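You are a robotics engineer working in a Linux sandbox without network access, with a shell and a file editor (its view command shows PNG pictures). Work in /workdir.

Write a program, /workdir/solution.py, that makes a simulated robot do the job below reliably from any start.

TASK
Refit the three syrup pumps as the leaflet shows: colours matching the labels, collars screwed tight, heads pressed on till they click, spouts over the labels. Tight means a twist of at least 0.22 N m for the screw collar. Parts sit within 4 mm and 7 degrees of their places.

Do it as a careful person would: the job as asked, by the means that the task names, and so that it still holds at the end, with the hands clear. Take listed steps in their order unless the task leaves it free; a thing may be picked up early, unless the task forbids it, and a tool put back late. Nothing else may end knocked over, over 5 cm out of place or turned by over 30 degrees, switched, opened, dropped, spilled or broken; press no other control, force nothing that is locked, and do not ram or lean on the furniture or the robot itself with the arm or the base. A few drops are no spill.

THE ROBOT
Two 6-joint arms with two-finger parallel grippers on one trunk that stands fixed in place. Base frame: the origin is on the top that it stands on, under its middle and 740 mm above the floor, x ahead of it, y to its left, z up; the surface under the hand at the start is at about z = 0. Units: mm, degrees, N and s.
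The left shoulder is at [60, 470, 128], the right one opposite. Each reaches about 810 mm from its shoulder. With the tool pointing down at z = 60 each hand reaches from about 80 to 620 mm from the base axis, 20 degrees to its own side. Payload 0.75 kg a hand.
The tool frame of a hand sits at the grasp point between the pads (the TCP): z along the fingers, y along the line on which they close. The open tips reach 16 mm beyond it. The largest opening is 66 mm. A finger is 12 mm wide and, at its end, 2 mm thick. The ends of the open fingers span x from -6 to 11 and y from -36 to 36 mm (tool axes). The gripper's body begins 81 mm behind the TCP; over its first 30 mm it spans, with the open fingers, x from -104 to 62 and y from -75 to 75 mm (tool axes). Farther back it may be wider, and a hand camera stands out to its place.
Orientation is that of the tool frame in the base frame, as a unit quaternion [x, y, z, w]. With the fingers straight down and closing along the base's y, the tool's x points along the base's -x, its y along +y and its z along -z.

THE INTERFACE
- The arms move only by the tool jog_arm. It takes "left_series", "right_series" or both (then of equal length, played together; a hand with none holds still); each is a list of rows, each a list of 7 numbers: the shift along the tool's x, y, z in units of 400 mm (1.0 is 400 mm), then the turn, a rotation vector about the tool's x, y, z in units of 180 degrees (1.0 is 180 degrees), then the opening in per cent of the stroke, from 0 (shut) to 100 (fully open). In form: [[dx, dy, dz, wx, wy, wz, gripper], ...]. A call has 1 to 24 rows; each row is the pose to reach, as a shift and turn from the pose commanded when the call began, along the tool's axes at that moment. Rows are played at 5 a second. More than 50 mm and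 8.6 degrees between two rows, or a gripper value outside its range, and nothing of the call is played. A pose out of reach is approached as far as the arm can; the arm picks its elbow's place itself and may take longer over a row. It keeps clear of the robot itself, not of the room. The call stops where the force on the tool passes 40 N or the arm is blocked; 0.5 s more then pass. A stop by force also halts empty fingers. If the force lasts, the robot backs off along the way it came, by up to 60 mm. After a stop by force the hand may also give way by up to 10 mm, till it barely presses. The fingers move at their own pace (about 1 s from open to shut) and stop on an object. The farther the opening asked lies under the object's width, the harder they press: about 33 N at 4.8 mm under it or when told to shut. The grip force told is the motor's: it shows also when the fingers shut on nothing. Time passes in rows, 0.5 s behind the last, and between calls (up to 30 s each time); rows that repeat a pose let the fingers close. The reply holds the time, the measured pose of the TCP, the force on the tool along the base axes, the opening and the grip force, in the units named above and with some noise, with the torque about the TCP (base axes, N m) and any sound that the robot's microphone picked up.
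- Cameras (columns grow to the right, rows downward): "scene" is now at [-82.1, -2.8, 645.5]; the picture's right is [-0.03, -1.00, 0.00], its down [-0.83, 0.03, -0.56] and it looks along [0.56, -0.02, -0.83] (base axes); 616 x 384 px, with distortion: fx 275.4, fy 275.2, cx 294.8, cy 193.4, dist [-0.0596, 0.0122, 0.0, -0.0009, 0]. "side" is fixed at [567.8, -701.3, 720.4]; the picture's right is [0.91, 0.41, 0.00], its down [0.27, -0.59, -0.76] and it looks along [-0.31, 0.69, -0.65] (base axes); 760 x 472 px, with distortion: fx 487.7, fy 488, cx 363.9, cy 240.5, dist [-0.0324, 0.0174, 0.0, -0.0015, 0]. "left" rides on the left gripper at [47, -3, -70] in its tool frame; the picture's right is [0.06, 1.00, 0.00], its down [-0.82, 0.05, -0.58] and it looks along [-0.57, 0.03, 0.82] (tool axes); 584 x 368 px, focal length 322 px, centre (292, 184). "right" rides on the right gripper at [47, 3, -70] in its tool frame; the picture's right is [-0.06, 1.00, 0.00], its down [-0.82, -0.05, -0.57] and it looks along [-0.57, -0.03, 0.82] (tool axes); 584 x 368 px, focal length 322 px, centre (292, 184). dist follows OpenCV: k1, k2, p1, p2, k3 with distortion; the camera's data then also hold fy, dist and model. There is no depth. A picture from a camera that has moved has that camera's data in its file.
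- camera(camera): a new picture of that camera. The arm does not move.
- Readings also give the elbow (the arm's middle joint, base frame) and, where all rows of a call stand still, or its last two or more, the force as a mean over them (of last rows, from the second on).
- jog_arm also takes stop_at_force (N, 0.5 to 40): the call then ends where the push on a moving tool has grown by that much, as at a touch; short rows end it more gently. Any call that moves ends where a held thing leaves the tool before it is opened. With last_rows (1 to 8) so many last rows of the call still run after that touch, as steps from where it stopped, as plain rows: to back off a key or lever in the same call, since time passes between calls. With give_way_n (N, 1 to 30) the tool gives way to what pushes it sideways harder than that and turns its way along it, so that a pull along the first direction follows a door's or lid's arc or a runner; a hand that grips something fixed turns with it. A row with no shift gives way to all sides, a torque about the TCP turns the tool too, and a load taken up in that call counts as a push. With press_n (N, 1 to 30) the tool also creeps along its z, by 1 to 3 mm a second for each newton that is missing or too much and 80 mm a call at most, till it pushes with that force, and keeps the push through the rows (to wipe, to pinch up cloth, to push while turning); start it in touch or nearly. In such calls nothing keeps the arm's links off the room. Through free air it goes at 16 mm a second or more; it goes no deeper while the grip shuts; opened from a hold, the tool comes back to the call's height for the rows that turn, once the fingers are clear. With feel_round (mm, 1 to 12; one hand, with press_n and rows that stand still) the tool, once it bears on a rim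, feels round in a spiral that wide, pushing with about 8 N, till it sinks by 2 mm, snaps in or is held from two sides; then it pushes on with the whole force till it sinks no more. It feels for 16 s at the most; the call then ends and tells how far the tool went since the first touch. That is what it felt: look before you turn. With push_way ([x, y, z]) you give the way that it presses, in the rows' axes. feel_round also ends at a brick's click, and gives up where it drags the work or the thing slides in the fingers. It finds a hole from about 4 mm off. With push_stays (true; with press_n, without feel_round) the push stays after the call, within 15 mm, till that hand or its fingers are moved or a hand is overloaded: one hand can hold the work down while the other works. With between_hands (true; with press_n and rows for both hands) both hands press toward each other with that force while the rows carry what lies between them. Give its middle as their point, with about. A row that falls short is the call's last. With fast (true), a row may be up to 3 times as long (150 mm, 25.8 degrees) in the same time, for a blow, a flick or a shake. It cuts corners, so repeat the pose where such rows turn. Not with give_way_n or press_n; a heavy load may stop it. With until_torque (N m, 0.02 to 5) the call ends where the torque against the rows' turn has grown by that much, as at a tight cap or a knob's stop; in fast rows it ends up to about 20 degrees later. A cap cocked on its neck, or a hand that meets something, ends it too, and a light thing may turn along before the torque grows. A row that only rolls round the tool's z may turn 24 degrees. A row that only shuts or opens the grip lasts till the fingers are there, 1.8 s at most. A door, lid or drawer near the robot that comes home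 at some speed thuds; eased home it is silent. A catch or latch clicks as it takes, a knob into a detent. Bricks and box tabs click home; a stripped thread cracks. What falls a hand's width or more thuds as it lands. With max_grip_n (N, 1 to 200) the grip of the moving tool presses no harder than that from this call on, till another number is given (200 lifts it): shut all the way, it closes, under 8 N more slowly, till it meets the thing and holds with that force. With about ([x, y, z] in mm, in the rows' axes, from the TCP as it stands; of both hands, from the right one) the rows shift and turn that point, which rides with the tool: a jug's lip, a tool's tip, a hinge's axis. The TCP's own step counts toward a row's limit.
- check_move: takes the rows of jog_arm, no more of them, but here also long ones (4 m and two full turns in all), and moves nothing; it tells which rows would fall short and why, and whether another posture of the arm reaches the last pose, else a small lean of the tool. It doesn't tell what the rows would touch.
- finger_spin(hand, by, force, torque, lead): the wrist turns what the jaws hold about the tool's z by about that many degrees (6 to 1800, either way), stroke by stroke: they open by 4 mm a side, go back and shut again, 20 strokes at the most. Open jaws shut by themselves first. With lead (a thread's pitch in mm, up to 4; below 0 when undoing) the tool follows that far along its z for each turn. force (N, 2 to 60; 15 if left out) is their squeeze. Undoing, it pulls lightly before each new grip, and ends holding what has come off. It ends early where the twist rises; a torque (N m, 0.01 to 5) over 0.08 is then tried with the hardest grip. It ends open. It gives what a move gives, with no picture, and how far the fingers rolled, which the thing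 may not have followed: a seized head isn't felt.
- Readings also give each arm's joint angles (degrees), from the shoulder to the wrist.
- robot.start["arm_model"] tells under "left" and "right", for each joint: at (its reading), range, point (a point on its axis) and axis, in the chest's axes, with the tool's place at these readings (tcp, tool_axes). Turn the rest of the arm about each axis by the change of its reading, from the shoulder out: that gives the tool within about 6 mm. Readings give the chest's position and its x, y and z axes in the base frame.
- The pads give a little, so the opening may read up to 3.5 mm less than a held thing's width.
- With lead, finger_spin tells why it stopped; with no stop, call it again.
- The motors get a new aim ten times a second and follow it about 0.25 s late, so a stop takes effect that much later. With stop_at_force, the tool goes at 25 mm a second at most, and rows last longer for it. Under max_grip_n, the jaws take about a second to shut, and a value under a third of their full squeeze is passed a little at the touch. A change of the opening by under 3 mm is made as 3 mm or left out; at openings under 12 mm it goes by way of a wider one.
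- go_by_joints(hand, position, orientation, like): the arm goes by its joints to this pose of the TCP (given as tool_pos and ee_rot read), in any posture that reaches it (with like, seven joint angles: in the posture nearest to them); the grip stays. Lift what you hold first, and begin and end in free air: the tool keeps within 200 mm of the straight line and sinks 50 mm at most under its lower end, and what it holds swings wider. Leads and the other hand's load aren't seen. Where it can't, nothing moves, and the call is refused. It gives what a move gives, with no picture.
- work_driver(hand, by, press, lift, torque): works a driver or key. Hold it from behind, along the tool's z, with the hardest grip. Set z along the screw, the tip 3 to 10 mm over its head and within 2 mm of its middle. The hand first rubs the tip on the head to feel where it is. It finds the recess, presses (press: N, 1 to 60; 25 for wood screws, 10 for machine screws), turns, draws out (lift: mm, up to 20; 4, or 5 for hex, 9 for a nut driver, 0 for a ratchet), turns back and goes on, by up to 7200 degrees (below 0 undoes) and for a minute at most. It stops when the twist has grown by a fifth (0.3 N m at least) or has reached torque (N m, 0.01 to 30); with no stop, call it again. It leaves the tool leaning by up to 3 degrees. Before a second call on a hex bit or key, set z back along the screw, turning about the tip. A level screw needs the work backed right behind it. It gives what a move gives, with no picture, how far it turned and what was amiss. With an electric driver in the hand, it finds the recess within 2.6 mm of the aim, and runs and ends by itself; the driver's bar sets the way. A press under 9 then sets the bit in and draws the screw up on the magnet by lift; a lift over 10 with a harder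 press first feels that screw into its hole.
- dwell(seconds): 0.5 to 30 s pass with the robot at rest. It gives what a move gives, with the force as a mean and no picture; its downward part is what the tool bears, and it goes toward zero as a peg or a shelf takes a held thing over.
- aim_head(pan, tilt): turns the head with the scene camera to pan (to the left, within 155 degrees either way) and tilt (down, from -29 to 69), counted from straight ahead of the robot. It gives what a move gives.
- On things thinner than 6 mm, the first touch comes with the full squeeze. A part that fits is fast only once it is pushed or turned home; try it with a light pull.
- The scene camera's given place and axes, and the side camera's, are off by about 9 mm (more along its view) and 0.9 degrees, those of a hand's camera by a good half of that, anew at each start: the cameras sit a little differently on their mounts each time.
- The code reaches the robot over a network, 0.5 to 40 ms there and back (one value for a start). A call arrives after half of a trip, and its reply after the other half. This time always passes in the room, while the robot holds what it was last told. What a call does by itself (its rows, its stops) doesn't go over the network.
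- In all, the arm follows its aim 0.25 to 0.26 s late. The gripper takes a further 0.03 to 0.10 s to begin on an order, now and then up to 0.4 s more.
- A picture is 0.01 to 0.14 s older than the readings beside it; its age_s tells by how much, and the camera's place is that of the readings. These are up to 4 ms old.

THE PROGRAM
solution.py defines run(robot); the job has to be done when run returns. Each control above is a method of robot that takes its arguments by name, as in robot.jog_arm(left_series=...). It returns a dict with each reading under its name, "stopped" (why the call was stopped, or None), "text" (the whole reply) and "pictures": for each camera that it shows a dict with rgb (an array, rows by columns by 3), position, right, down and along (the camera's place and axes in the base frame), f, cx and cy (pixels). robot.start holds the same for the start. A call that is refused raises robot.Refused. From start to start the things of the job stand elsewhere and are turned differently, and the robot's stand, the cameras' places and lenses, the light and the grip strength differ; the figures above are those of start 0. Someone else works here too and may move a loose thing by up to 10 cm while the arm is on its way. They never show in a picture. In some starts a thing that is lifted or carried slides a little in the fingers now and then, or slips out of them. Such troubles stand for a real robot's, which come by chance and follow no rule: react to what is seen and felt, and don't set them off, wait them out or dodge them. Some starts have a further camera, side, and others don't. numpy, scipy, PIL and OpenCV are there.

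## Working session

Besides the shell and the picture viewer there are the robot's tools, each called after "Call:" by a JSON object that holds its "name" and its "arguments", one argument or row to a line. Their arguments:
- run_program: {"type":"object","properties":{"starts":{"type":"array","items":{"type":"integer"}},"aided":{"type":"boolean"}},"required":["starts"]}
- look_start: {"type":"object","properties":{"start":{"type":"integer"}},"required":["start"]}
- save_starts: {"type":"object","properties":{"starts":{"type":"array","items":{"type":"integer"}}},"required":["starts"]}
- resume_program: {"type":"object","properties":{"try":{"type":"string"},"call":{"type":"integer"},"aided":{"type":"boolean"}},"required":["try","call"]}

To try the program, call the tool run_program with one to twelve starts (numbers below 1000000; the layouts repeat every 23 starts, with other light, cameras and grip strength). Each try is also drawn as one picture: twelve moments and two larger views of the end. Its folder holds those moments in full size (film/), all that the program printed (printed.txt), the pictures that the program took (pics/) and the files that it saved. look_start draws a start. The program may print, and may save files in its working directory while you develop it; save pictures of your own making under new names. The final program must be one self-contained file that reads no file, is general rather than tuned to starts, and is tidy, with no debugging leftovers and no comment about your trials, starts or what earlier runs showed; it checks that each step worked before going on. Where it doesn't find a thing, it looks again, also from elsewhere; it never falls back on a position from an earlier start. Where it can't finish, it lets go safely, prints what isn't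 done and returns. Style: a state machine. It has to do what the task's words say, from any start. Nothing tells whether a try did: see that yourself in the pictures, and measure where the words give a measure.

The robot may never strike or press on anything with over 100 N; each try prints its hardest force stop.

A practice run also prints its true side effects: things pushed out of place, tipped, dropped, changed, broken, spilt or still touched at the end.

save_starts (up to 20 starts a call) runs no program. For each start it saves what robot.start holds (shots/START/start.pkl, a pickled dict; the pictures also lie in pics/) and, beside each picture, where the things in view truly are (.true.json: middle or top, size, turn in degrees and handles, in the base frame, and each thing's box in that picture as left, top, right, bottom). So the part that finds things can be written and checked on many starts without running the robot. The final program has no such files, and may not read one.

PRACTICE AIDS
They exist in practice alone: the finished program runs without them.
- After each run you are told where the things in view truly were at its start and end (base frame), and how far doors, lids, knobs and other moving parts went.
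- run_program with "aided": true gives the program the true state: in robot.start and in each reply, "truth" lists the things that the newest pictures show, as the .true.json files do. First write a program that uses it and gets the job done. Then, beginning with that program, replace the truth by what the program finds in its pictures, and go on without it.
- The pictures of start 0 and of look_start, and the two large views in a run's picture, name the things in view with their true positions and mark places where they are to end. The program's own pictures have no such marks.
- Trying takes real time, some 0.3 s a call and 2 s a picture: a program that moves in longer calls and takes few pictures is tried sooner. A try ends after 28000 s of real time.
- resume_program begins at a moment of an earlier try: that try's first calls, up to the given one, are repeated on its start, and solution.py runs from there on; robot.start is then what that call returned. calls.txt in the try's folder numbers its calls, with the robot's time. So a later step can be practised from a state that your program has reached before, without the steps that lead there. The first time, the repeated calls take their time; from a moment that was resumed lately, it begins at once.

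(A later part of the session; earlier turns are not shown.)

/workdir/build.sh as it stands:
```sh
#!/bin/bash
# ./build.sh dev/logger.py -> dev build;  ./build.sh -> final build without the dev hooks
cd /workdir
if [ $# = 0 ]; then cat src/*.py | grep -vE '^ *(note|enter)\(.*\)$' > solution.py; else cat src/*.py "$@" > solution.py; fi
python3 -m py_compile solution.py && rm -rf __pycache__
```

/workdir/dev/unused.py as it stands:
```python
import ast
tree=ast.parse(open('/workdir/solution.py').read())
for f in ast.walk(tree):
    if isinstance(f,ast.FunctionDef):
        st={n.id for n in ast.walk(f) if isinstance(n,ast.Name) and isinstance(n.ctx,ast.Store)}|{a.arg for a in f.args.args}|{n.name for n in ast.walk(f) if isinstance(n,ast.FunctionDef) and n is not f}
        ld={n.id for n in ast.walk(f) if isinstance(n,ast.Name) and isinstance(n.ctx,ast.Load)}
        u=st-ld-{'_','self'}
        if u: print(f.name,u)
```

```bash
cd /workdir && cat src/34_stock.py; grep -n "def in_hand" -A32 src/*.py | head -80
```

```text
# ---------------------------------------------------------------- finding the parts

LOOSE_KINDS = (COLLAR, *HEADS.values())
NEAR = 430.0        # from farther off, a camera doesn't make out a small part
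TILE = 80.0


class Thing:
    """A part that has been seen: standing in a holder, standing loose, or astray in any pose."""

    def __init__(self, kind, pose, holder=None, astray=False):
        self.kind, self.pose, self.holder, self.astray = kind, pose, holder, astray
        self.shape = kind.stored if holder else kind.shape
        self.lift = kind.lift if holder else 35.0
        self.least_fit = 0.15 if astray and kind is SPRING else 0.35

    def middle(self):
        return self.pose(self.shape.middle)

    def alike(self):
        """The poses that it may be taken to have: either end of a spring will do for its top."""
        over = self.pose * Pose(2 * self.shape.middle, rot_y(np.pi))
        return [self.pose, over] if self.kind is SPRING and self.astray else [self.pose]

    def fit(self, views, guess, reaches=(4, 3, 2)):
        """Fit it to some views: in all directions if it is astray, and upright otherwise."""
        spin = 4.5 if self.shape.spout else 0
        if self.astray:
            spread = freedom((2, 2, 1.2), 0) + freedom(0, (4, 4, spin), guess.axes, guess.axes @ self.shape.middle)
        else:
            spread = freedom((2.5, 2.5, 0.2 if self.kind is SPRING else 1.0), (0, 0, spin))
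        return Fit(views, self.kind.seated if self.holder else self.shape, guess, spread, reaches)

    def sighted(self, view, ways=np.eye(3)[:2]):
        """Look for it from near by, shifted along two ways: its pose, or None if it isn't about where it was."""
        guesses = turned(self.pose, 30, 7.5) if self.shape.spout and not self.astray else [self.pose]
        shifts = grid(9 if self.astray else 15, 1.5, ways)
        score, pose = scan([view], self.shape, guesses, shifts, likeness, 0.015 * self.astray * norm(shifts, axis=1))
        if self.shape.spout and not self.astray:
            pose = spout_seen(view, self.kind, pose) or pose
        fit = self.fit([view], pose)
        note("sighted", score, fit.quality, self.pose.twist_to(fit.pose) * [1, 1, 1, 57.3, 57.3, 57.3])
        return fit.pose if score > 0.3 and fit.quality > self.least_fit else None


def likeness(views, shape, pose, shifts, slack=1.2):
    """For each shift: how like a part the views are, by its edges and by its tone."""
    lines, slack = (shape.coils, max(slack, 1.0)) if shape.coils else (shape, slack)
    scores = [by_grain(view, lines, pose, shifts, slack) for view in views]
    return np.mean(scores + [by_tone(view, shape, pose, shifts, 1.6) for view in views if shape.tone], 0)


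def tipped(pose, pivot, angle):
    """A pose, and those that are turned from it by an angle each way round a point of its own."""
    turns = np.vstack([np.zeros(3), np.eye(3), -np.eye(3)]) * angle
    return [(pose * Pose(pivot)).moved(np.r_[0, 0, 0, turn]) * Pose(-pivot) for turn in turns]


def fitted_astray(views, kind, guess):
    """A part that is fitted to the views in all directions, and its likeness."""
    thing = Thing(kind, guess, astray=True)
    thing.pose = thing.fit(views, guess).pose
    return likeness(views, kind.shape, thing.pose, NO_SHIFT, 0.3)[0], thing


def located(views, kind, place):
    """The likeliest pose of a part that has come to rest about a place, perhaps leaning: a likeness, and the thing."""
    finds, fineness = [], min(1, 70 / kind.shape.height)
    shifts = np.vstack([grid(25 if kind.shape.spout else 15, 2.5) + height * UP for height in (0, 6.5, 13)])
    for rest in kind.rests:
        _, pose = scan(views, kind.shape, [Pose(place) * pose for pose in rest], shifts, likeness)
        for step in (12, 8, 5, 3):
            guesses = tipped(pose, kind.shape.middle, rad(step) * fineness)
            _, pose = scan(views, kind.shape, guesses, grid(2, 1, np.eye(3)) * step / 8, likeness)
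        finds.append(fitted_astray(views, kind, pose))
    note("located", kind.name, [(round(score, 2), int(deg(np.arccos(thing.pose.axes[2, 2])))) for score, thing in finds])
    return max(finds, key=first)


def head_on_plunger(view, kind, seat):
    """The pose of a head on its plunger, whether it is on straight or not; None if the view doesn't show it."""
    body = kind.shape.spoutless()
    shifts = grid(3, 1) + np.arange(-3, 12, 1.0)[:, None, None] * UP
    guesses = tipped(seat, -10 * UP, rad(10))
    tolls = np.array([[0.05 * (k > 0)] for k in range(len(guesses))]) + 0.01 * norm(shifts, axis=2).ravel()
    score, pose = scan(view, body, guesses, shifts.reshape(-1, 3), by_grain, tolls)
    pose = spout_seen(view, kind, pose, 0.45) if score > 0.4 else None
    note("head", score)
    return pose and Fit([view], kind.shape, pose, freedom(1, 3), (3, 2, 2)).pose


def in_hand(view, kind, grip, pose):
    """Look for a held part, which may have slid along its axis or tipped between the pads: a score, and its pose."""
    view = view.fork()
    view.clear[:] = 1
    gripped = pose * grip.frame
    side, up = view.tool.axes[:, 1], gripped.axes[:, 2]
    across = unit(np.cross(side, up))
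    axes = np.array([across, np.cross(up, across), up])
    pivot, tilts = Pose(gripped.at), np.arange(-15, 15.1, 1.5)
    guesses = [pivot * Pose(axes=rot_of(side * rad(tilt))) * pivot.inverse() * pose for tilt in tilts]
    sideways, slide = ((0,), 7) if kind is SPRING else ((-0.5, 0, 0.5), 14)
    shifts = combined(np.arange(-3, 3.1, 0.5), sideways, np.arange(-slide, slide + 0.1, 0.7))
    tolls = 0.015 * shifts[:, 0] ** 2 + 0.008 * np.hypot(2, tilts[:, None]) + 0.02 * np.log1p(shifts[:, 2] ** 2)
    score, found = scan(view, kind.shape, guesses, shifts @ axes, by_coils if kind is SPRING else by_grain, tolls)
    spread = freedom((0.5, 0.3, 1), (0.5, 1.5, 3 if kind.shape.spout else 0), axes.T, gripped.at - pose.at)
    return score, found if kind is SPRING else Fit([view], kind.shape, found, spread, (3, 2, 2)).pose


class Stock:
    """The holders and parts that have been seen; each is an obstacle, too."""

    def __init__(self, cell):
        self.cell = cell
        self.holders = {}
        self.certain = set()    # the holders whose places are beyond doubt
        self.things = []
        self.mirages = []       # places where a part seemed to be, and wasn't
        self.fallen = {}        # for each kind that has been lost, where

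    def of(self, kind):
        return [thing for thing in self.things if thing.kind is kind]

    def next_of(self, kind):
        """The things that may be taken next. The stand's middle barrel comes last, to keep the light stand down."""
        things = self.of(kind)
        return [thing for thing in things
                if thing.holder is not STAND or norm((thing.pose.at - self.holders[STAND].at)[:2]) > 30] or things

    def add(self, thing):
        """Record a thing, instead of what was seen at its place before."""
        for old in [old for old in self.things if old is thing or norm(old.middle() - thing.middle()) < 15]:
            self.drop(old)
        if thing.astray:
            lowest = min(thing.pose(thing.shape.skin), key=lambda point: point[2])
            thing.pose = raised(thing.pose, np.clip(-self.cell.obstacles.distances(lowest[None]).min(), 0, 5))
        self.things.append(thing)
        self.cell.obstacles.put(thing, *blocks_of(thing.kind, thing.pose))

    def drop(self, thing):
        if thing in self.things:
            self.things.remove(thing)
            self.cell.obstacles.put(thing)

    def doubts(self, place):
        """How often a part has seemed to be at a place, and wasn't."""
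        return sum(norm((place - mirage)[:2]) < 25 for mirage in self.mirages)

    def elsewhere(self, holder, pose):
        """Whether a pose is another than the holder's recorded one."""
        old = self.holders.get(holder)
        return not old or norm(old.at - pose.at) > 10 or abs(old.axes[:, 0] @ pose.axes[:, 1]) > 0.1

    def put_holder(self, holder, pose):
        """Record where a holder stands; if that is a new place, what it holds has to be looked at again."""
        if self.elsewhere(holder, pose):
            self.empty(holder)
        self.holders[holder] = pose
        low, high = holder.shape.low, holder.shape.high
        self.cell.obstacles.put(holder, *[block(pose * Pose((a + b) / 2), (b - a)[:2] / 2, -100, (b - a)[2] / 2)
                                          for a, b in zip(low, high)])

    def empty(self, holder):
        """Forget what a holder holds."""
        self.certain.discard(holder)
        for thing in [thing for thing in self.things if thing.holder is holder]:
            self.drop(thing)

    def track_holder(self, view, holder, span=8):
        """Correct a holder's place from a hand's view; tells what share of its edges is still about there."""
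        pose, shifts = self.holders[holder], grid(span, span / 4)
        guesses = turned(pose, span / 2, span / 4)
        _, pose = scan(view, holder.shape, guesses, shifts, tolls=0.005 * norm(shifts, axis=1))
        fit = Fit([view], holder.shape, pose, freedom((3, 3, 0.5), (0, 0, 2)), (5, 3, 2))
        note("holder", holder.name, fit.count, fit.quality, fit.pose.at - self.holders[holder].at)
        if fit.quality > 0.6 and fit.count > 20:
            self.put_holder(holder, grounded(fit.pose))
        return fit.quality

    def take_in(self, view):
        """Record the holders and the standing parts that a view shows."""
        view = self.cell.past_pumps(view)
        self.cell.hide_station(view)
        self.take_in_holders(view)
        for holder, pose in self.holders.items():
            if norm(pose.at - view.pose.at) < NEAR:
                self.take_in_slots(view, holder, pose)
        for thing in self.things:
            if thing.holder:
                hide_thing(view, thing)
        for kind in LOOSE_KINDS:
            if kind not in self.fallen:
                self.take_in_loose(view, kind)

    def take_in_holders(self, view):
        """Share out the blue patches of a view between the stand and the board."""
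        finds = {holder: [scan(view, holder.shape, turned(Pose(place), 90, 6), grid(45, 5))
                          for place in peaks(view, "blue", holder.top * 0.6, 60, 3)] + [(0.0, None)]
                 for holder in (STAND, BOARD)}
        pairs = [pair for pair in itertools.product(*finds.values())
                 if not (pair[0][1] and pair[1][1]) or norm(pair[0][1].at - pair[1][1].at) > 95]
        for holder, (score, pose) in zip(finds, max(pairs, key=lambda pair: sum(max(find[0], 0.4) for find in pair))):
            if score > 0.4:
                fit = Fit([view], holder.shape, pose, freedom((5, 5, 1), (0, 0, 4)), (6, 4, 3, 2))
                note("see", holder.name, score, fit.quality, fit.pose.at, deg(bearing(fit.pose.axes[:, 0])))
                likely = (holder not in self.certain and norm(fit.pose.at - self.holders.get(holder, fit.pose).at) < 130
                          or not self.elsewhere(holder, fit.pose))
                if score * fit.quality > 0.58:
                    self.put_holder(holder, fit.pose)
                    self.certain.add(holder)
                elif likely and fit.quality > 0.4:
                    self.put_holder(holder, fit.pose)

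    def take_in_slots(self, view, holder, pose):
        """See what stands in each slot of a holder; a row with a plunger in it has no springs."""
        finds = []
        for place, kind in holder.slots:
            thing = Thing(kind, grounded(pose) * Pose(place), holder)
            score, thing.pose = scan(view, thing.shape, [thing.pose], grid(4, 1))
            if score - 0.2 * self.doubts(thing.middle()) > 0.4:
                finds.append((score, place[1], thing))
        note("slots", [(thing.kind.name, round(float(score), 2)) for score, _, thing in finds])
        springless_rows = {row for _, row, thing in finds if thing.kind is not SPRING}
        for _, row, thing in sorted(finds, key=first):
            if thing.kind is not SPRING or row not in springless_rows:
                self.add(thing)

    def take_in_loose(self, view, kind):
        """Look for the collars, or for a head, standing on the open table."""
        finds = []
        places = peaks(view, kind.shape.tone, kind.shape.height / 2, kind.shape.radii.max(), 24)
        for place in places[self.cell.obstacles.distances(places + 3 * UP, ("table", *self.things)).min(0) > 5][:10]:
            thing = Thing(kind, Pose(place))
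            guesses = turned(thing.pose, 180, 15) if kind.shape.spout else [thing.pose]
            score, pose = scan(view, kind.shape, guesses, grid(12, max(1.5, norm(place - view.pose.at) / 300)))
            if score > 0.45 and not self.doubts(pose.at):
                pose = kind.shape.spout and spout_seen(view, kind, pose) or pose
                fit = thing.fit([view], pose)
                note("see", kind.name, score, fit.quality, fit.pose.at, deg(bearing(fit.pose.axes[:, 0])))
                if fit.quality > 0.35 and (kind is COLLAR or not view.arm or spout_seen(view, kind, fit.pose)):
                    finds.append((score, Thing(kind, fit.pose)))
        if finds and kind is not COLLAR:
            for old in self.of(kind):
                self.drop(old)
        for _, thing in sorted(finds, key=first)[-3 if kind is COLLAR else -1:]:
            self.add(thing)

    def past_things(self, view):
        """A copy of a view in which all that is known is hidden, except for the station and the holders."""
        view = self.cell.past_pumps(view)
        for thing in self.things:
            hide_thing(view, thing)
        return view

    def ground(self, places):
        """The height of the surface at these places on which a part may lie: the table, or the top of something."""
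        return STATION_TOP * (self.cell.obstacles.distances(places * [1, 1, 0] + (STATION_TOP - 6) * UP).min(0) < 0)

    def hints(self, view, kind):
        """The places at which a view seems to show a part of a kind in whatever pose, the likeliest first."""
        view, finds, tone = self.past_things(view), [], kind.shape.tone
        toned = cv2.dilate(view.tone(tone) * view.clear, DISC, iterations=3) if tone else view.clear
        for level in (STATION_TOP, 0.0):
            for tile in table_places(TILE) + level * UP:
                shifts = grid(TILE / 2, 2.5)
                points = tile + shifts + 10 * UP
                shifts = shifts[view.showing(points) & (sample(toned, view.project(points)[:, None])[:, 0] > 0.5)
                                & (norm(points - view.pose.at, axis=1) < NEAR)]
                shifts = shifts[self.ground(tile + shifts) == level] if len(shifts) else shifts
                if len(shifts) < 8:
                    continue
                guesses = [Pose(tile) * pose for rest in kind.rests for pose in rest]
                score, pose = scan([view], kind.shape, guesses, shifts, likeness)
                if score > 0.2:
                    score, thing = fitted_astray([view], kind, pose)
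                    place = thing.middle() * [1, 1, 0] + level * UP
                    finds.append((score - 0.15 * self.doubts(place), place))
            self.cell.hide_station(view)
        note("hints", kind.name, [(round(score, 2), place.round()) for score, place in sorted(finds, key=first)[:-4:-1]])
        return [place for score, place in sorted(finds, key=first, reverse=True) if score > kind.least - 0.06]

    def inspect(self, kind, place):
        """Look closely at a place from several sides; tells whether a part of this kind is there, and records it."""
        views, score, thing = [], 0.0, None
        while len(views) < 3:
            view = self.cell.look_at(place + grid(10, 10) + 12 * UP, 150, 15, views)
            if not view:
                break
            views.append(self.past_things(view))
            score, thing = located(views, kind, place)
            place = np.r_[thing.middle()[:2], place[2]]
            if score < kind.least - 0.1:
                break
        note("inspected", place, score)
        if score > kind.least:
            self.add(thing)
        else:
            self.mirages.append(place)
        return score > kind.least

    def views(self, kind, around):
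        """Ever more views in which a kind of part may be found: from the head, of its holder, of the whole table."""
        cell, views = self.cell, []
        yield cell.scene_view()
        for distance, (holder, pose) in itertools.product((230, 280), list(self.holders.items())):
            if kind in holder.kinds:
                slots = pose([(x, y, holder.top + 10) for (x, y, _), _ in holder.slots])
                view = cell.look_at(slots, distance, 35, views)
                if view:
                    views.append(view)
                    yield view
        unseen = table_places(30)
        unseen = unseen[np.argsort(norm(unseen - around * [1, 1, 0], axis=1))]
        unseen[:, 2] = self.ground(unseen) + 16
        unseen = unseen[cell.obstacles.distances(unseen).min(0) > 0]
        while len(unseen):
            view = cell.look_at(unseen[norm(unseen - unseen[0], axis=1) < 50], 260, 10)
            seen = np.zeros(len(unseen), bool)
            if view:
                yield view
                seen = cell.obstacles.in_sight(view.pose.at, unseen, 10)
                seen &= norm(unseen - view.pose.at, axis=1) < NEAR - 50
                for shift in grid(15, 30):
                    seen &= view.showing(unseen + shift)
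            unseen = unseen[1:][~seen[1:]]


def hide_thing(view, thing):
    view.hide(thing.pose(1.15 * (thing.shape.skin - thing.shape.middle) + thing.shape.middle))


def table_places(step):
    return combined(np.arange(-60, 580, step), np.arange(-560, 561, step), [0.0])
src/34_stock.py:94:def in_hand(view, kind, grip, pose):
src/34_stock.py-95-    """Look for a held part, which may have slid along its axis or tipped between the pads: a score, and its pose."""
src/34_stock.py-96-    view = view.fork()
src/34_stock.py-97-    view.clear[:] = 1
src/34_stock.py-98-    gripped = pose * grip.frame
src/34_stock.py-99-    side, up = view.tool.axes[:, 1], gripped.axes[:, 2]
src/34_stock.py-100-    across = unit(np.cross(side, up))
src/34_stock.py-101-    axes = np.array([across, np.cross(up, across), up])
src/34_stock.py-102-    pivot, tilts = Pose(gripped.at), np.arange(-15, 15.1, 1.5)
src/34_stock.py-103-    guesses = [pivot * Pose(axes=rot_of(side * rad(tilt))) * pivot.inverse() * pose for tilt in tilts]
src/34_stock.py-104-    sideways, slide = ((0,), 7) if kind is SPRING else ((-0.5, 0, 0.5), 14)
src/34_stock.py-105-    shifts = combined(np.arange(-3, 3.1, 0.5), sideways, np.arange(-slide, slide + 0.1, 0.7))
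src/34_stock.py-106-    tolls = 0.015 * shifts[:, 0] ** 2 + 0.008 * np.hypot(2, tilts[:, None]) + 0.02 * np.log1p(shifts[:, 2] ** 2)
src/34_stock.py-107-    score, found = scan(view, kind.shape, guesses, shifts @ axes, by_coils if kind is SPRING else by_grain, tolls)
src/34_stock.py-108-    spread = freedom((0.5, 0.3, 1), (0.5, 1.5, 3 if kind.shape.spout else 0), axes.T, gripped.at - pose.at)
src/34_stock.py-109-    return score, found if kind is SPRING else Fit([view], kind.shape, found, spread, (3, 2, 2)).pose
src/34_stock.py-110-
src/34_stock.py-111-
src/34_stock.py-112-class Stock:
src/34_stock.py-113-    """The holders and parts that have been seen; each is an obstacle, too."""
src/34_stock.py-114-
src/34_stock.py-115-    def __init__(self, cell):
src/34_stock.py-116-        self.cell = cell
src/34_stock.py-117-        self.holders = {}
src/34_stock.py-118-        self.certain = set()    # the holders whose places are beyond doubt
src/34_stock.py-119-        self.things = []
src/34_stock.py-120-        self.mirages = []       # places where a part seemed to be, and wasn't
src/34_stock.py-121-        self.fallen = {}        # for each kind that has been lost, where
src/34_stock.py-122-
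src/34_stock.py-123-    def of(self, kind):
src/34_stock.py-124-        return [thing for thing in self.things if thing.kind is kind]
src/34_stock.py-125-
src/34_stock.py-126-    def next_of(self, kind):
```

```bash
cd /workdir && ./build.sh && python3 dev/undef.py; python3 dev/unused.py; awk 'length>120{print FILENAME": "FNR}' solution.py; grep -nE "note\(|enter\(|open\(|pickle|truth|imwrite|np\.save|np\.load|time\.sleep" solution.py; grep -n "print(" solution.py; grep -n "#" solution.py | grep -iE "start|trial|run |earlier|try|debug"; wc -l solution.py; sed -n 1,60p solution.py
```

```text
unused local pose __init__
unused local wire by_coils
unused local at resting
unused local bend press
unused local tucked travel
unused local lines likeness
unused local pivot in_hand
unused local arm placings
unused local crowding easiest_meeting
unused local poses easiest_meeting
unused local axes poses
unused local top press_top
unused local priced lookout
unused globals {'ROBOT', 'run'}
attrs never read set()
self attrs never set set()
by_coils {'shape'}
station_shape {'eye'}
direct_way {'berth'}
handover_way {'berth'}
clearing_way {'final', 'berth'}
727:    """What lies between an arm's readings and the truth, learned from its camera's views of known shapes."""
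1218:            print(f"look_at: {setback}")
1905:                print(f"{state.__name__}: {setback}")
2202:            print(f"give_up: {setback}")
2213:                print(f"finish: {setback}")
2215:            print("Not done: " + ", ".join(f"{kind.name} ({colour} pump)" for kind, colour in self.jobs))
2217:            print("All three pumps are refitted.")
53:# ---------------------------------------------------------------- geometry and kinematics
1680:HOVER = 14.0        # how far over its entry a part is brought through free air
2446 solution.py
"""Refit three syrup pumps: first the barrels, then the springs, the plungers, the collars and the heads.

The arms' readings are some degrees off, so each arm begins by calibrating itself on the station with its camera.
Things are found by laying their known outlines over the pictures. The job itself is the state machine Refit, at the
end of this file:

    prepare -> choose -> approach -> pick -> carry -> insert -> release -> check -> choose ... -> finish

    search                           finds a part for choose, if none is known
    present, take_over, set_down     get a fallen or awkward part into a grasp that suits carry
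    screw, press_top, turn_spout     follow check, if it finds that a collar or a head needs them
    recover, give_up                 follow a step that has failed, and too many such steps

Lengths are in mm and forces in N. Angles are in radians, or in degrees where they stand as plain numbers.
"""
import copy
import itertools

import cv2
import numpy as np
from scipy.optimize import least_squares
from scipy.spatial.distance import cdist
from scipy.spatial.transform import Rotation

rad, deg, norm = np.radians, np.degrees, np.linalg.norm
UP = np.array([0.0, 0.0, 1.0])


def first(pair):
    return pair[0]


def best_of(choices, cost):
    """The least cost and its choice; (inf, None) if there is no finite one."""
    return min([(np.inf, None)] + [(cost(choice), choice) for choice in choices], key=first)


def combined(*ranges):
    """A table of all combinations of values from these ranges."""
    return np.array(list(itertools.product(*ranges)))


def summed(costs):
    """The sum of costs that are worked out one by one, up to the first infinite one."""
    total = 0.0
    for cost in costs:
        total += cost
        if total == np.inf:
            break
    return total


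# ---------------------------------------------------------------- geometry and kinematics

def rot_z(angle):
    c, s = np.cos(angle), np.sin(angle)
    return np.array([[c, -s, 0], [s, c, 0], [0, 0, 1]])


def rot_y(angle):
```

```bash
cd /workdir && grep -n "ROBOT" solution.py; sed -n 60,420p solution.py
```

```text
def rot_y(angle):
    c, s = np.cos(angle), np.sin(angle)
    return np.array([[c, 0, s], [0, 1, 0], [-s, 0, c]])


def rot_of(vector):
    return cv2.Rodrigues(np.array(vector, float))[0]


def vec_of(matrix):
    return Rotation.from_matrix(matrix).as_rotvec()


def unit(vectors):
    return vectors / np.maximum(norm(vectors, axis=-1, keepdims=True), 1e-9)


def square_to(way):
    """Two directions that are square to a way and to each other."""
    return np.linalg.svd(way[None])[2][1:]


def wrap(angle):
    return (angle + np.pi) % (2 * np.pi) - np.pi


def bearing(way):
    return np.arctan2(way[1], way[0])


def tool_down(yaw, tilt=0.0):
    """Tool axes with the camera facing along yaw and the fingers leaning that way by tilt."""
    return rot_z(yaw) @ rot_y(np.pi - tilt)


class Pose:
    """A place and axes. Poses are chained with *, and calling one carries points out of its frame.
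    A twist is a shift and a rotation vector, in one array of six."""

    def __init__(self, at=(0, 0, 0), axes=np.eye(3)):
        self.at, self.axes = np.array(at, float), axes

    def __mul__(self, other):
        return Pose(self(other.at), self.axes @ other.axes)

    def __call__(self, points):
        return self.at + np.asarray(points) @ self.axes.T

    def inverse(self):
        return Pose(-self.axes.T @ self.at, self.axes.T)

    def moved(self, twist):
        """Shifted and turned about its own origin, along the outer axes."""
        return Pose(self.at + twist[:3], rot_of(twist[3:]) @ self.axes)

    def twist_to(self, other):
        return np.r_[other.at - self.at, vec_of(other.axes @ self.axes.T)]


def raised(pose, height):
    return Pose(pose.at + height * UP, pose.axes)


def grounded(pose):
    return Pose(pose.at * [1, 1, 0], pose.axes)


def backed(tool, length):
    return tool * Pose([0, 0, -length])


def spun(pose, angle):
    return pose * Pose(axes=rot_z(angle))


UPPER_ARM = np.array([59.55, 0.0, 300.0])
CROOK = np.arctan2(UPPER_ARM[0], UPPER_ARM[2])
FOREARM = 300.0
HAND = 199.8
JOINTS = [0, 1, 3, 4, 5, 6]     # of the seven readings, those that move


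class Kinematics:
    """Closed-form model of one arm, with the wrist bent the usual way. A posture q holds its six joint angles."""

    def __init__(self, start, side):
        model = start["arm_model"][side]
        self.shoulder = np.array(model["point"][1]) + np.round(start["chest position"])
        mirror = np.sign(model["axis"][0][2])
        self.signs = np.array([mirror, 1, 1, mirror, 1, mirror])
        self.limits = rad(np.array(model["range"])[JOINTS])
        self.limits[2, 0] = CROOK
        self.limits[4, 0] = rad(12)
        self.limits[5] = rad([-172, 172])

    def frames(self, q):
        """TCP, tool axes, and a point on each joint's axis with that axis."""
        q = q * self.signs
        r1 = rot_z(q[0])
        r2 = r1 @ rot_y(q[1])
        r3 = r2 @ rot_y(q[2])
        r4 = r3 @ rot_z(q[3])
        tool = r4 @ rot_y(q[4]) @ rot_z(q[5])
        elbow = self.shoulder + r2 @ UPPER_ARM
        wrist = elbow + r3[:, 2] * FOREARM
        points = np.array([self.shoulder, self.shoulder, elbow, wrist, wrist, wrist])
        axes = np.array([UP, r1[:, 1], r1[:, 1], r3[:, 2], r4[:, 1], tool[:, 2]])
        return wrist + tool[:, 2] * HAND, tool, points, axes * self.signs[:, None]

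    def forward(self, q):
        return Pose(*self.frames(q)[:2])

    def jacobian(self, q, point=np.zeros(3)):
        tcp, tool, points, axes = self.frames(q)
        return np.vstack([np.cross(axes, tcp + tool @ point - points).T, axes.T])

    def inverse(self, tool):
        """The posture for a tool pose, whatever the joints' limits; None if it is too far away."""
        wrist, upper = tool.at - tool.axes[:, 2] * HAND - self.shoulder, norm(UPPER_ARM)
        cosine = (wrist @ wrist - upper ** 2 - FOREARM ** 2) / (2 * upper * FOREARM)
        if abs(cosine) > 1:
            return None
        bend = np.arccos(cosine)
        swing = bearing(wrist)
        lift = (np.arctan2(norm(wrist[:2]), wrist[2]) - CROOK
                - np.arctan2(FOREARM * np.sin(bend), upper + FOREARM * cosine))
        m = (rot_z(swing) @ rot_y(lift + bend + CROOK)).T @ tool.axes
        return self.signs * [swing, lift, bend + CROOK, np.arctan2(m[1, 2], m[0, 2]),
                             np.arccos(np.clip(m[2, 2], -1, 1)), np.arctan2(m[2, 1], -m[2, 0])]

    def margin(self, q):
        """How far a posture is from the nearest joint limit."""
        return min((q - self.limits[:, 0]).min(), (self.limits[:, 1] - q).min())


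# ---------------------------------------------------------------- pictures, and fitting shapes to them

def camera_pose(picture):
    axes = np.array([picture["right"], picture["down"], picture["along"]]).T
    return Pose(picture["position"], Rotation.from_matrix(axes).as_matrix())


def ramp(value, low, high):
    return np.clip((value - low) / (high - low), 0, 1)


def blurred(image, width):
    return cv2.GaussianBlur(image, (0, 0), width)


# hue, its tolerance and the least saturation, once the table has been made grey
HUES = {"orange": (23, 15, 0.62), "pink": (-18, 19, 0.28), "green": (130, 28, 0.30), "blue": (215, 28, 0.24)}
DISC = cv2.getStructuringElement(cv2.MORPH_ELLIPSE, (5, 5))


class View:
    """A picture, balanced on the table's colour, with the pose of its camera and a mask of what is clear to see.
    That of a hand's camera also has its arm and the tool's pose."""

    def __init__(self, picture, arm=None):
        self.reported = self.pose = camera_pose(picture)
        self.arm, self.tool = arm, None
        self.focal = np.array([picture["f"], picture.get("fy", picture["f"])])
        self.centre = np.array([picture["cx"], picture["cy"]]) - 0.5
        rgb = np.ascontiguousarray(picture["rgb"])
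        if picture.get("dist") is not None:
            lens = np.vstack([np.c_[np.diag(self.focal), self.centre], [0, 0, 1]])
            rgb = cv2.undistort(rgb, lens, np.array(picture["dist"], float))
        self.develop(rgb)

    def develop(self, rgb):
        self.rgb = rgb
        image = blurred(rgb.astype(np.float32), 0.7)
        some = image[::4, ::4].reshape(-1, 3) + 1
        level = some.mean(1)
        pale = (np.ptp(some, axis=1) < 0.4 * level) & (level > np.median(level)) & (some.max(1) < 245)
        pale = some[pale] if pale.sum() > 50 else some
        warmth = (pale[:, 0] - pale[:, 2]) / pale.mean(1)
        pale = pale[warmth > np.quantile(warmth, 0.9) - 0.3]      # the sheen on a blue holder is pale, too
        image /= np.median(pale / pale.mean(1, keepdims=True), 0) * np.median(pale.mean(1))
        self.shade = np.sqrt(image + 0.03)
        self.light = image.mean(2)
        red, green, blue = np.moveaxis(image, 2, 0) / (self.light + 0.08)
        self.chroma = (2 * red - green - blue) / 6 ** 0.5 + 1j * (green - blue) / 2 ** 0.5
        self.clear = np.ones_like(self.light)
        self.tones, self.grains = {}, {}

    def tone(self, name):
        """How much each pixel looks like the named material, from 0 to 1."""
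        if name not in self.tones:
            self.tones[name] = self.toned(name).astype(np.float32)
        return self.tones[name]

    def toned(self, name):
        if name == "dark":
            return ramp(np.log(self.light + 0.02), np.log(0.75), np.log(0.15))
        if name == "dark lines":
            dips = blurred(self.shade.mean(2), 2.5) - self.shade.mean(2)
            return dips / np.sqrt(blurred(dips ** 2, 4) + 0.02 ** 2)
        if name == "wire":
            ridges = blurred(abs(cv2.Laplacian(blurred(self.shade.mean(2), 0.7), -1)), 1.2)
            ridged = ramp(ridges / (self.noise(ridges) + 5e-4), 1.7, 3.2)
            return cv2.dilate(cv2.erode(ridged, DISC, iterations=2), DISC)
        if name == "wire on blue":
            return (self.tone("wire") + self.tone("not blue")) / 2
        if name == "not blue":
            return 1 - self.tone("blue")
        hue, tolerance, least = HUES[name]
        off = abs(np.angle(self.chroma * np.exp(-1j * rad(hue)), deg=True))
        return ramp(off, tolerance + 4, tolerance - 4) * ramp(abs(self.chroma), 0.6 * least, 1.15 * least)

    def noise(self, values):
        """For each pixel, the median of these values over the pixels that are about as light."""
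        bands = np.searchsorted(np.quantile(self.light, (0.1, 0.3, 0.5, 0.7)), self.light)
        medians = np.array([np.median(values[bands == k]) if (bands == k).any() else 0 for k in range(5)])
        return blurred(medians[bands], 3)

    def grain(self, blur):
        """Each pixel's gradient with its angle doubled, of a length near 1 where it stands out of the noise."""
        if blur not in self.grains:
            right, down = (cv2.Sobel(self.shade, -1, *way) for way in ((1, 0), (0, 1)))
            squares = right ** 2 - down ** 2, 2 * right * down, right ** 2 + down ** 2
            squares = np.dstack([np.sum(square, 2) for square in squares])
            floor = (5 * self.noise(squares[..., 2]) + 1e-3) / (1 + blur) ** 2
            squares = blurred(squares, blur) if blur else squares
            self.grains[blur] = (squares[..., :2] / (squares[..., 2] + floor)[..., None]).astype(np.float32)
        return self.grains[blur]

    def project(self, points):
        local = (points - self.pose.at) @ self.pose.axes
        return local[..., :2] / np.maximum(local[..., 2:], 1) * self.focal + self.centre

    def hide(self, points):
        """Leave out of account what lies behind the convex body with these corners."""
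        points = points[(points - self.pose.at) @ self.pose.axes[:, 2] > 5]
        if len(points) > 2:
            cv2.fillConvexPoly(self.clear, cv2.convexHull(np.round(self.project(points)).astype(np.int32)), 0)

    def hide_balls(self, balls):
        depths = (balls[:, :3] - self.pose.at) @ self.pose.axes[:, 2]
        for ball, depth in zip(balls, depths):
            if depth > 2 * ball[3]:
                centre = np.round(self.project(ball[:3])).astype(int).tolist()
                cv2.circle(self.clear, centre, int(ball[3] * self.focal[0] / depth), 0, -1)

    def showing(self, points):
        """Which of these points are in the picture and not hidden."""
        return sample(self.clear, self.project(points)[:, None])[:, 0] > 0.5

    def fork(self):
        """A copy in which more can be hidden."""
        view = copy.copy(self)
        view.clear = self.clear.copy()
        return view


def sample(image, pixels):
    """The image's values at a table of pixels; zero outside."""
    pixels = np.clip(pixels, -5, 5000).astype(np.float32)
    return np.concatenate([cv2.remap(image, pixels[k:k + 30000], None, cv2.INTER_LINEAR)
                           for k in range(0, len(pixels), 30000)])


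# Edges are arrays of (point, tangent, outward direction). A shape is called with the place of the eye in its own
# frame, and returns the edges that show from there, in groups, each with the tone that lies inside it or with None.

def circle_edge(centre, radius, count):
    angles = np.arange(count) * 2 * np.pi / count
    out = np.c_[np.cos(angles), np.sin(angles), 0 * angles]
    return np.stack([centre + radius * out, np.cross(UP, out), out], 1)


def line_edge(a, b, outward, count):
    a, b = np.array(a, float), np.array(b, float)
    points = a + (b - a) * (np.arange(count)[:, None] + 1) / (count + 1)
    return np.stack(np.broadcast_arrays(points, unit(b - a), outward), 1)


def match_edges(view, pose, edges, tone, reach):
    """For each edge point in view: the point, its pixel as found, the normal there, and whether it was found."""
    points = pose(edges[:, 0])
    at = view.project(points)
    seen = sample(view.clear, at[:, None])[:, 0] > 0.99 if len(at) else np.zeros(0, bool)
    edges, points, at = edges[seen], points[seen], at[seen]
    if not len(at):
        return edges[:, 0], at, at, np.zeros(0, bool)
    along, out = (view.project(points + 0.1 * edges[:, k] @ pose.axes.T) - at for k in (1, 2))
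    across = unit(along)[:, ::-1] * [1, -1]
    across *= np.where(np.sum(across * out, 1) < 0, -1, 1)[:, None]
    steps = np.arange(-reach - 2, reach + 2.1, 0.5)
    strip = at[:, None] + across[:, None] * steps[:, None]
    shade = sample(view.shade, strip)
    slope = norm(shade[:, 4:-2] - shade[:, 2:-4], axis=2)
    before, middle, after = slope[:, :-2], slope[:, 1:-1], slope[:, 2:]
    clear = sample(view.clear, strip)
    worth = middle * (middle >= after) * (middle > before) * (np.minimum(clear[:, :-8], clear[:, 8:]) > 0.99)
    worth *= middle > 0.025
    if tone:
        values = sample(view.tone(tone), strip)
        contrast = values[:, :-8] - values[:, 8:]
        worth = np.sqrt(worth) * contrast * (contrast > 0.15)
    offsets = steps[4:-4]
    rows, best = np.arange(len(at)), np.argmax(worth * np.exp(-(offsets / reach) ** 2), 1)
    a, b, c = before[rows, best], middle[rows, best], after[rows, best]
    shift = offsets[best] + 0.5 * np.clip(0.5 * (a - c) / np.minimum(a - 2 * b + c, -1e-9), -1, 1)
    return edges[:, 0], at + across * shift[:, None], across, worth[rows, best] > 0


def freedom(shift, turn, axes=np.eye(3), pivot=np.zeros(3)):
    """How far a pose may be off, as a matrix of twists: spreads along and about the given axes (mm, degrees).
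    It turns about the pivot, which is given from its origin."""
    spread = np.kron(np.eye(2), axes) * np.r_[np.ones(3) * shift, rad(np.ones(3) * turn)]
    spread[:3, 3:] = np.cross(pivot, spread[3:, 3:].T).T
    return spread


class Fit:
    """The pose at which a shape's edges lie on those of the views; quality is the share that do, of those shown."""

    def __init__(self, views, shape, guess, spread, reaches=(8, 5, 3, 2, 2)):
        x = np.zeros(6)
        for reach in reaches:
            pose = guess.moved(spread @ x)
            matches = [(view, *match_edges(view, pose, edges, tone, reach))
                       for view in views for edges, tone in shape(pose.inverse()(view.pose.at))
                       if tone or reach < 6]
            for _ in range(4):
                miss, jac = self.misses(matches, guess.moved(spread @ x))
                jac = jac @ spread
                weighted = jac.T / (1 + (miss / max(reach / 4, 0.6)) ** 2)
                firmness = weighted @ jac + np.eye(6)
                x -= np.linalg.solve(firmness, weighted @ miss + x)
        self.pose = guess.moved(spread @ x)
        self.covariance = spread @ np.linalg.inv(firmness) @ spread.T
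        self.count = int(np.sum(abs(self.misses(matches, self.pose)[0]) < 1))
        self.shown = sum(len(match[1]) for match in matches)
        self.quality = self.count / max(self.shown, 1)

    @staticmethod
    def misses(matches, pose):
        """How many pixels each edge point lies off its match, and how that changes with a twist of the pose."""
        misses, jacs = [np.zeros(0)], [np.zeros((0, 6))]
        for view, points, pixels, across, found in matches:
            points, across = pose(points[found]), across[found]
            local = (points - view.pose.at) @ view.pose.axes
            pull = across * view.focal / local[:, 2:]
            pull = np.c_[pull, -np.sum(pull * local[:, :2], 1) / local[:, 2]] @ view.pose.axes.T
            misses.append(np.sum((view.project(points) - pixels[found]) * across, 1))
            jacs.append(np.c_[pull, np.cross(points - pose.at, pull)])
        return np.concatenate(misses), np.vstack(jacs)


NO_SHIFT = np.zeros((1, 3))


def grid(span, step, axes=np.eye(3)[:2]):
    """Shifts along these axes, as far as span either way."""
    return combined(*[np.arange(-span, span + 0.1, step)] * len(axes)) @ axes


def turned(pose, span, step):
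```

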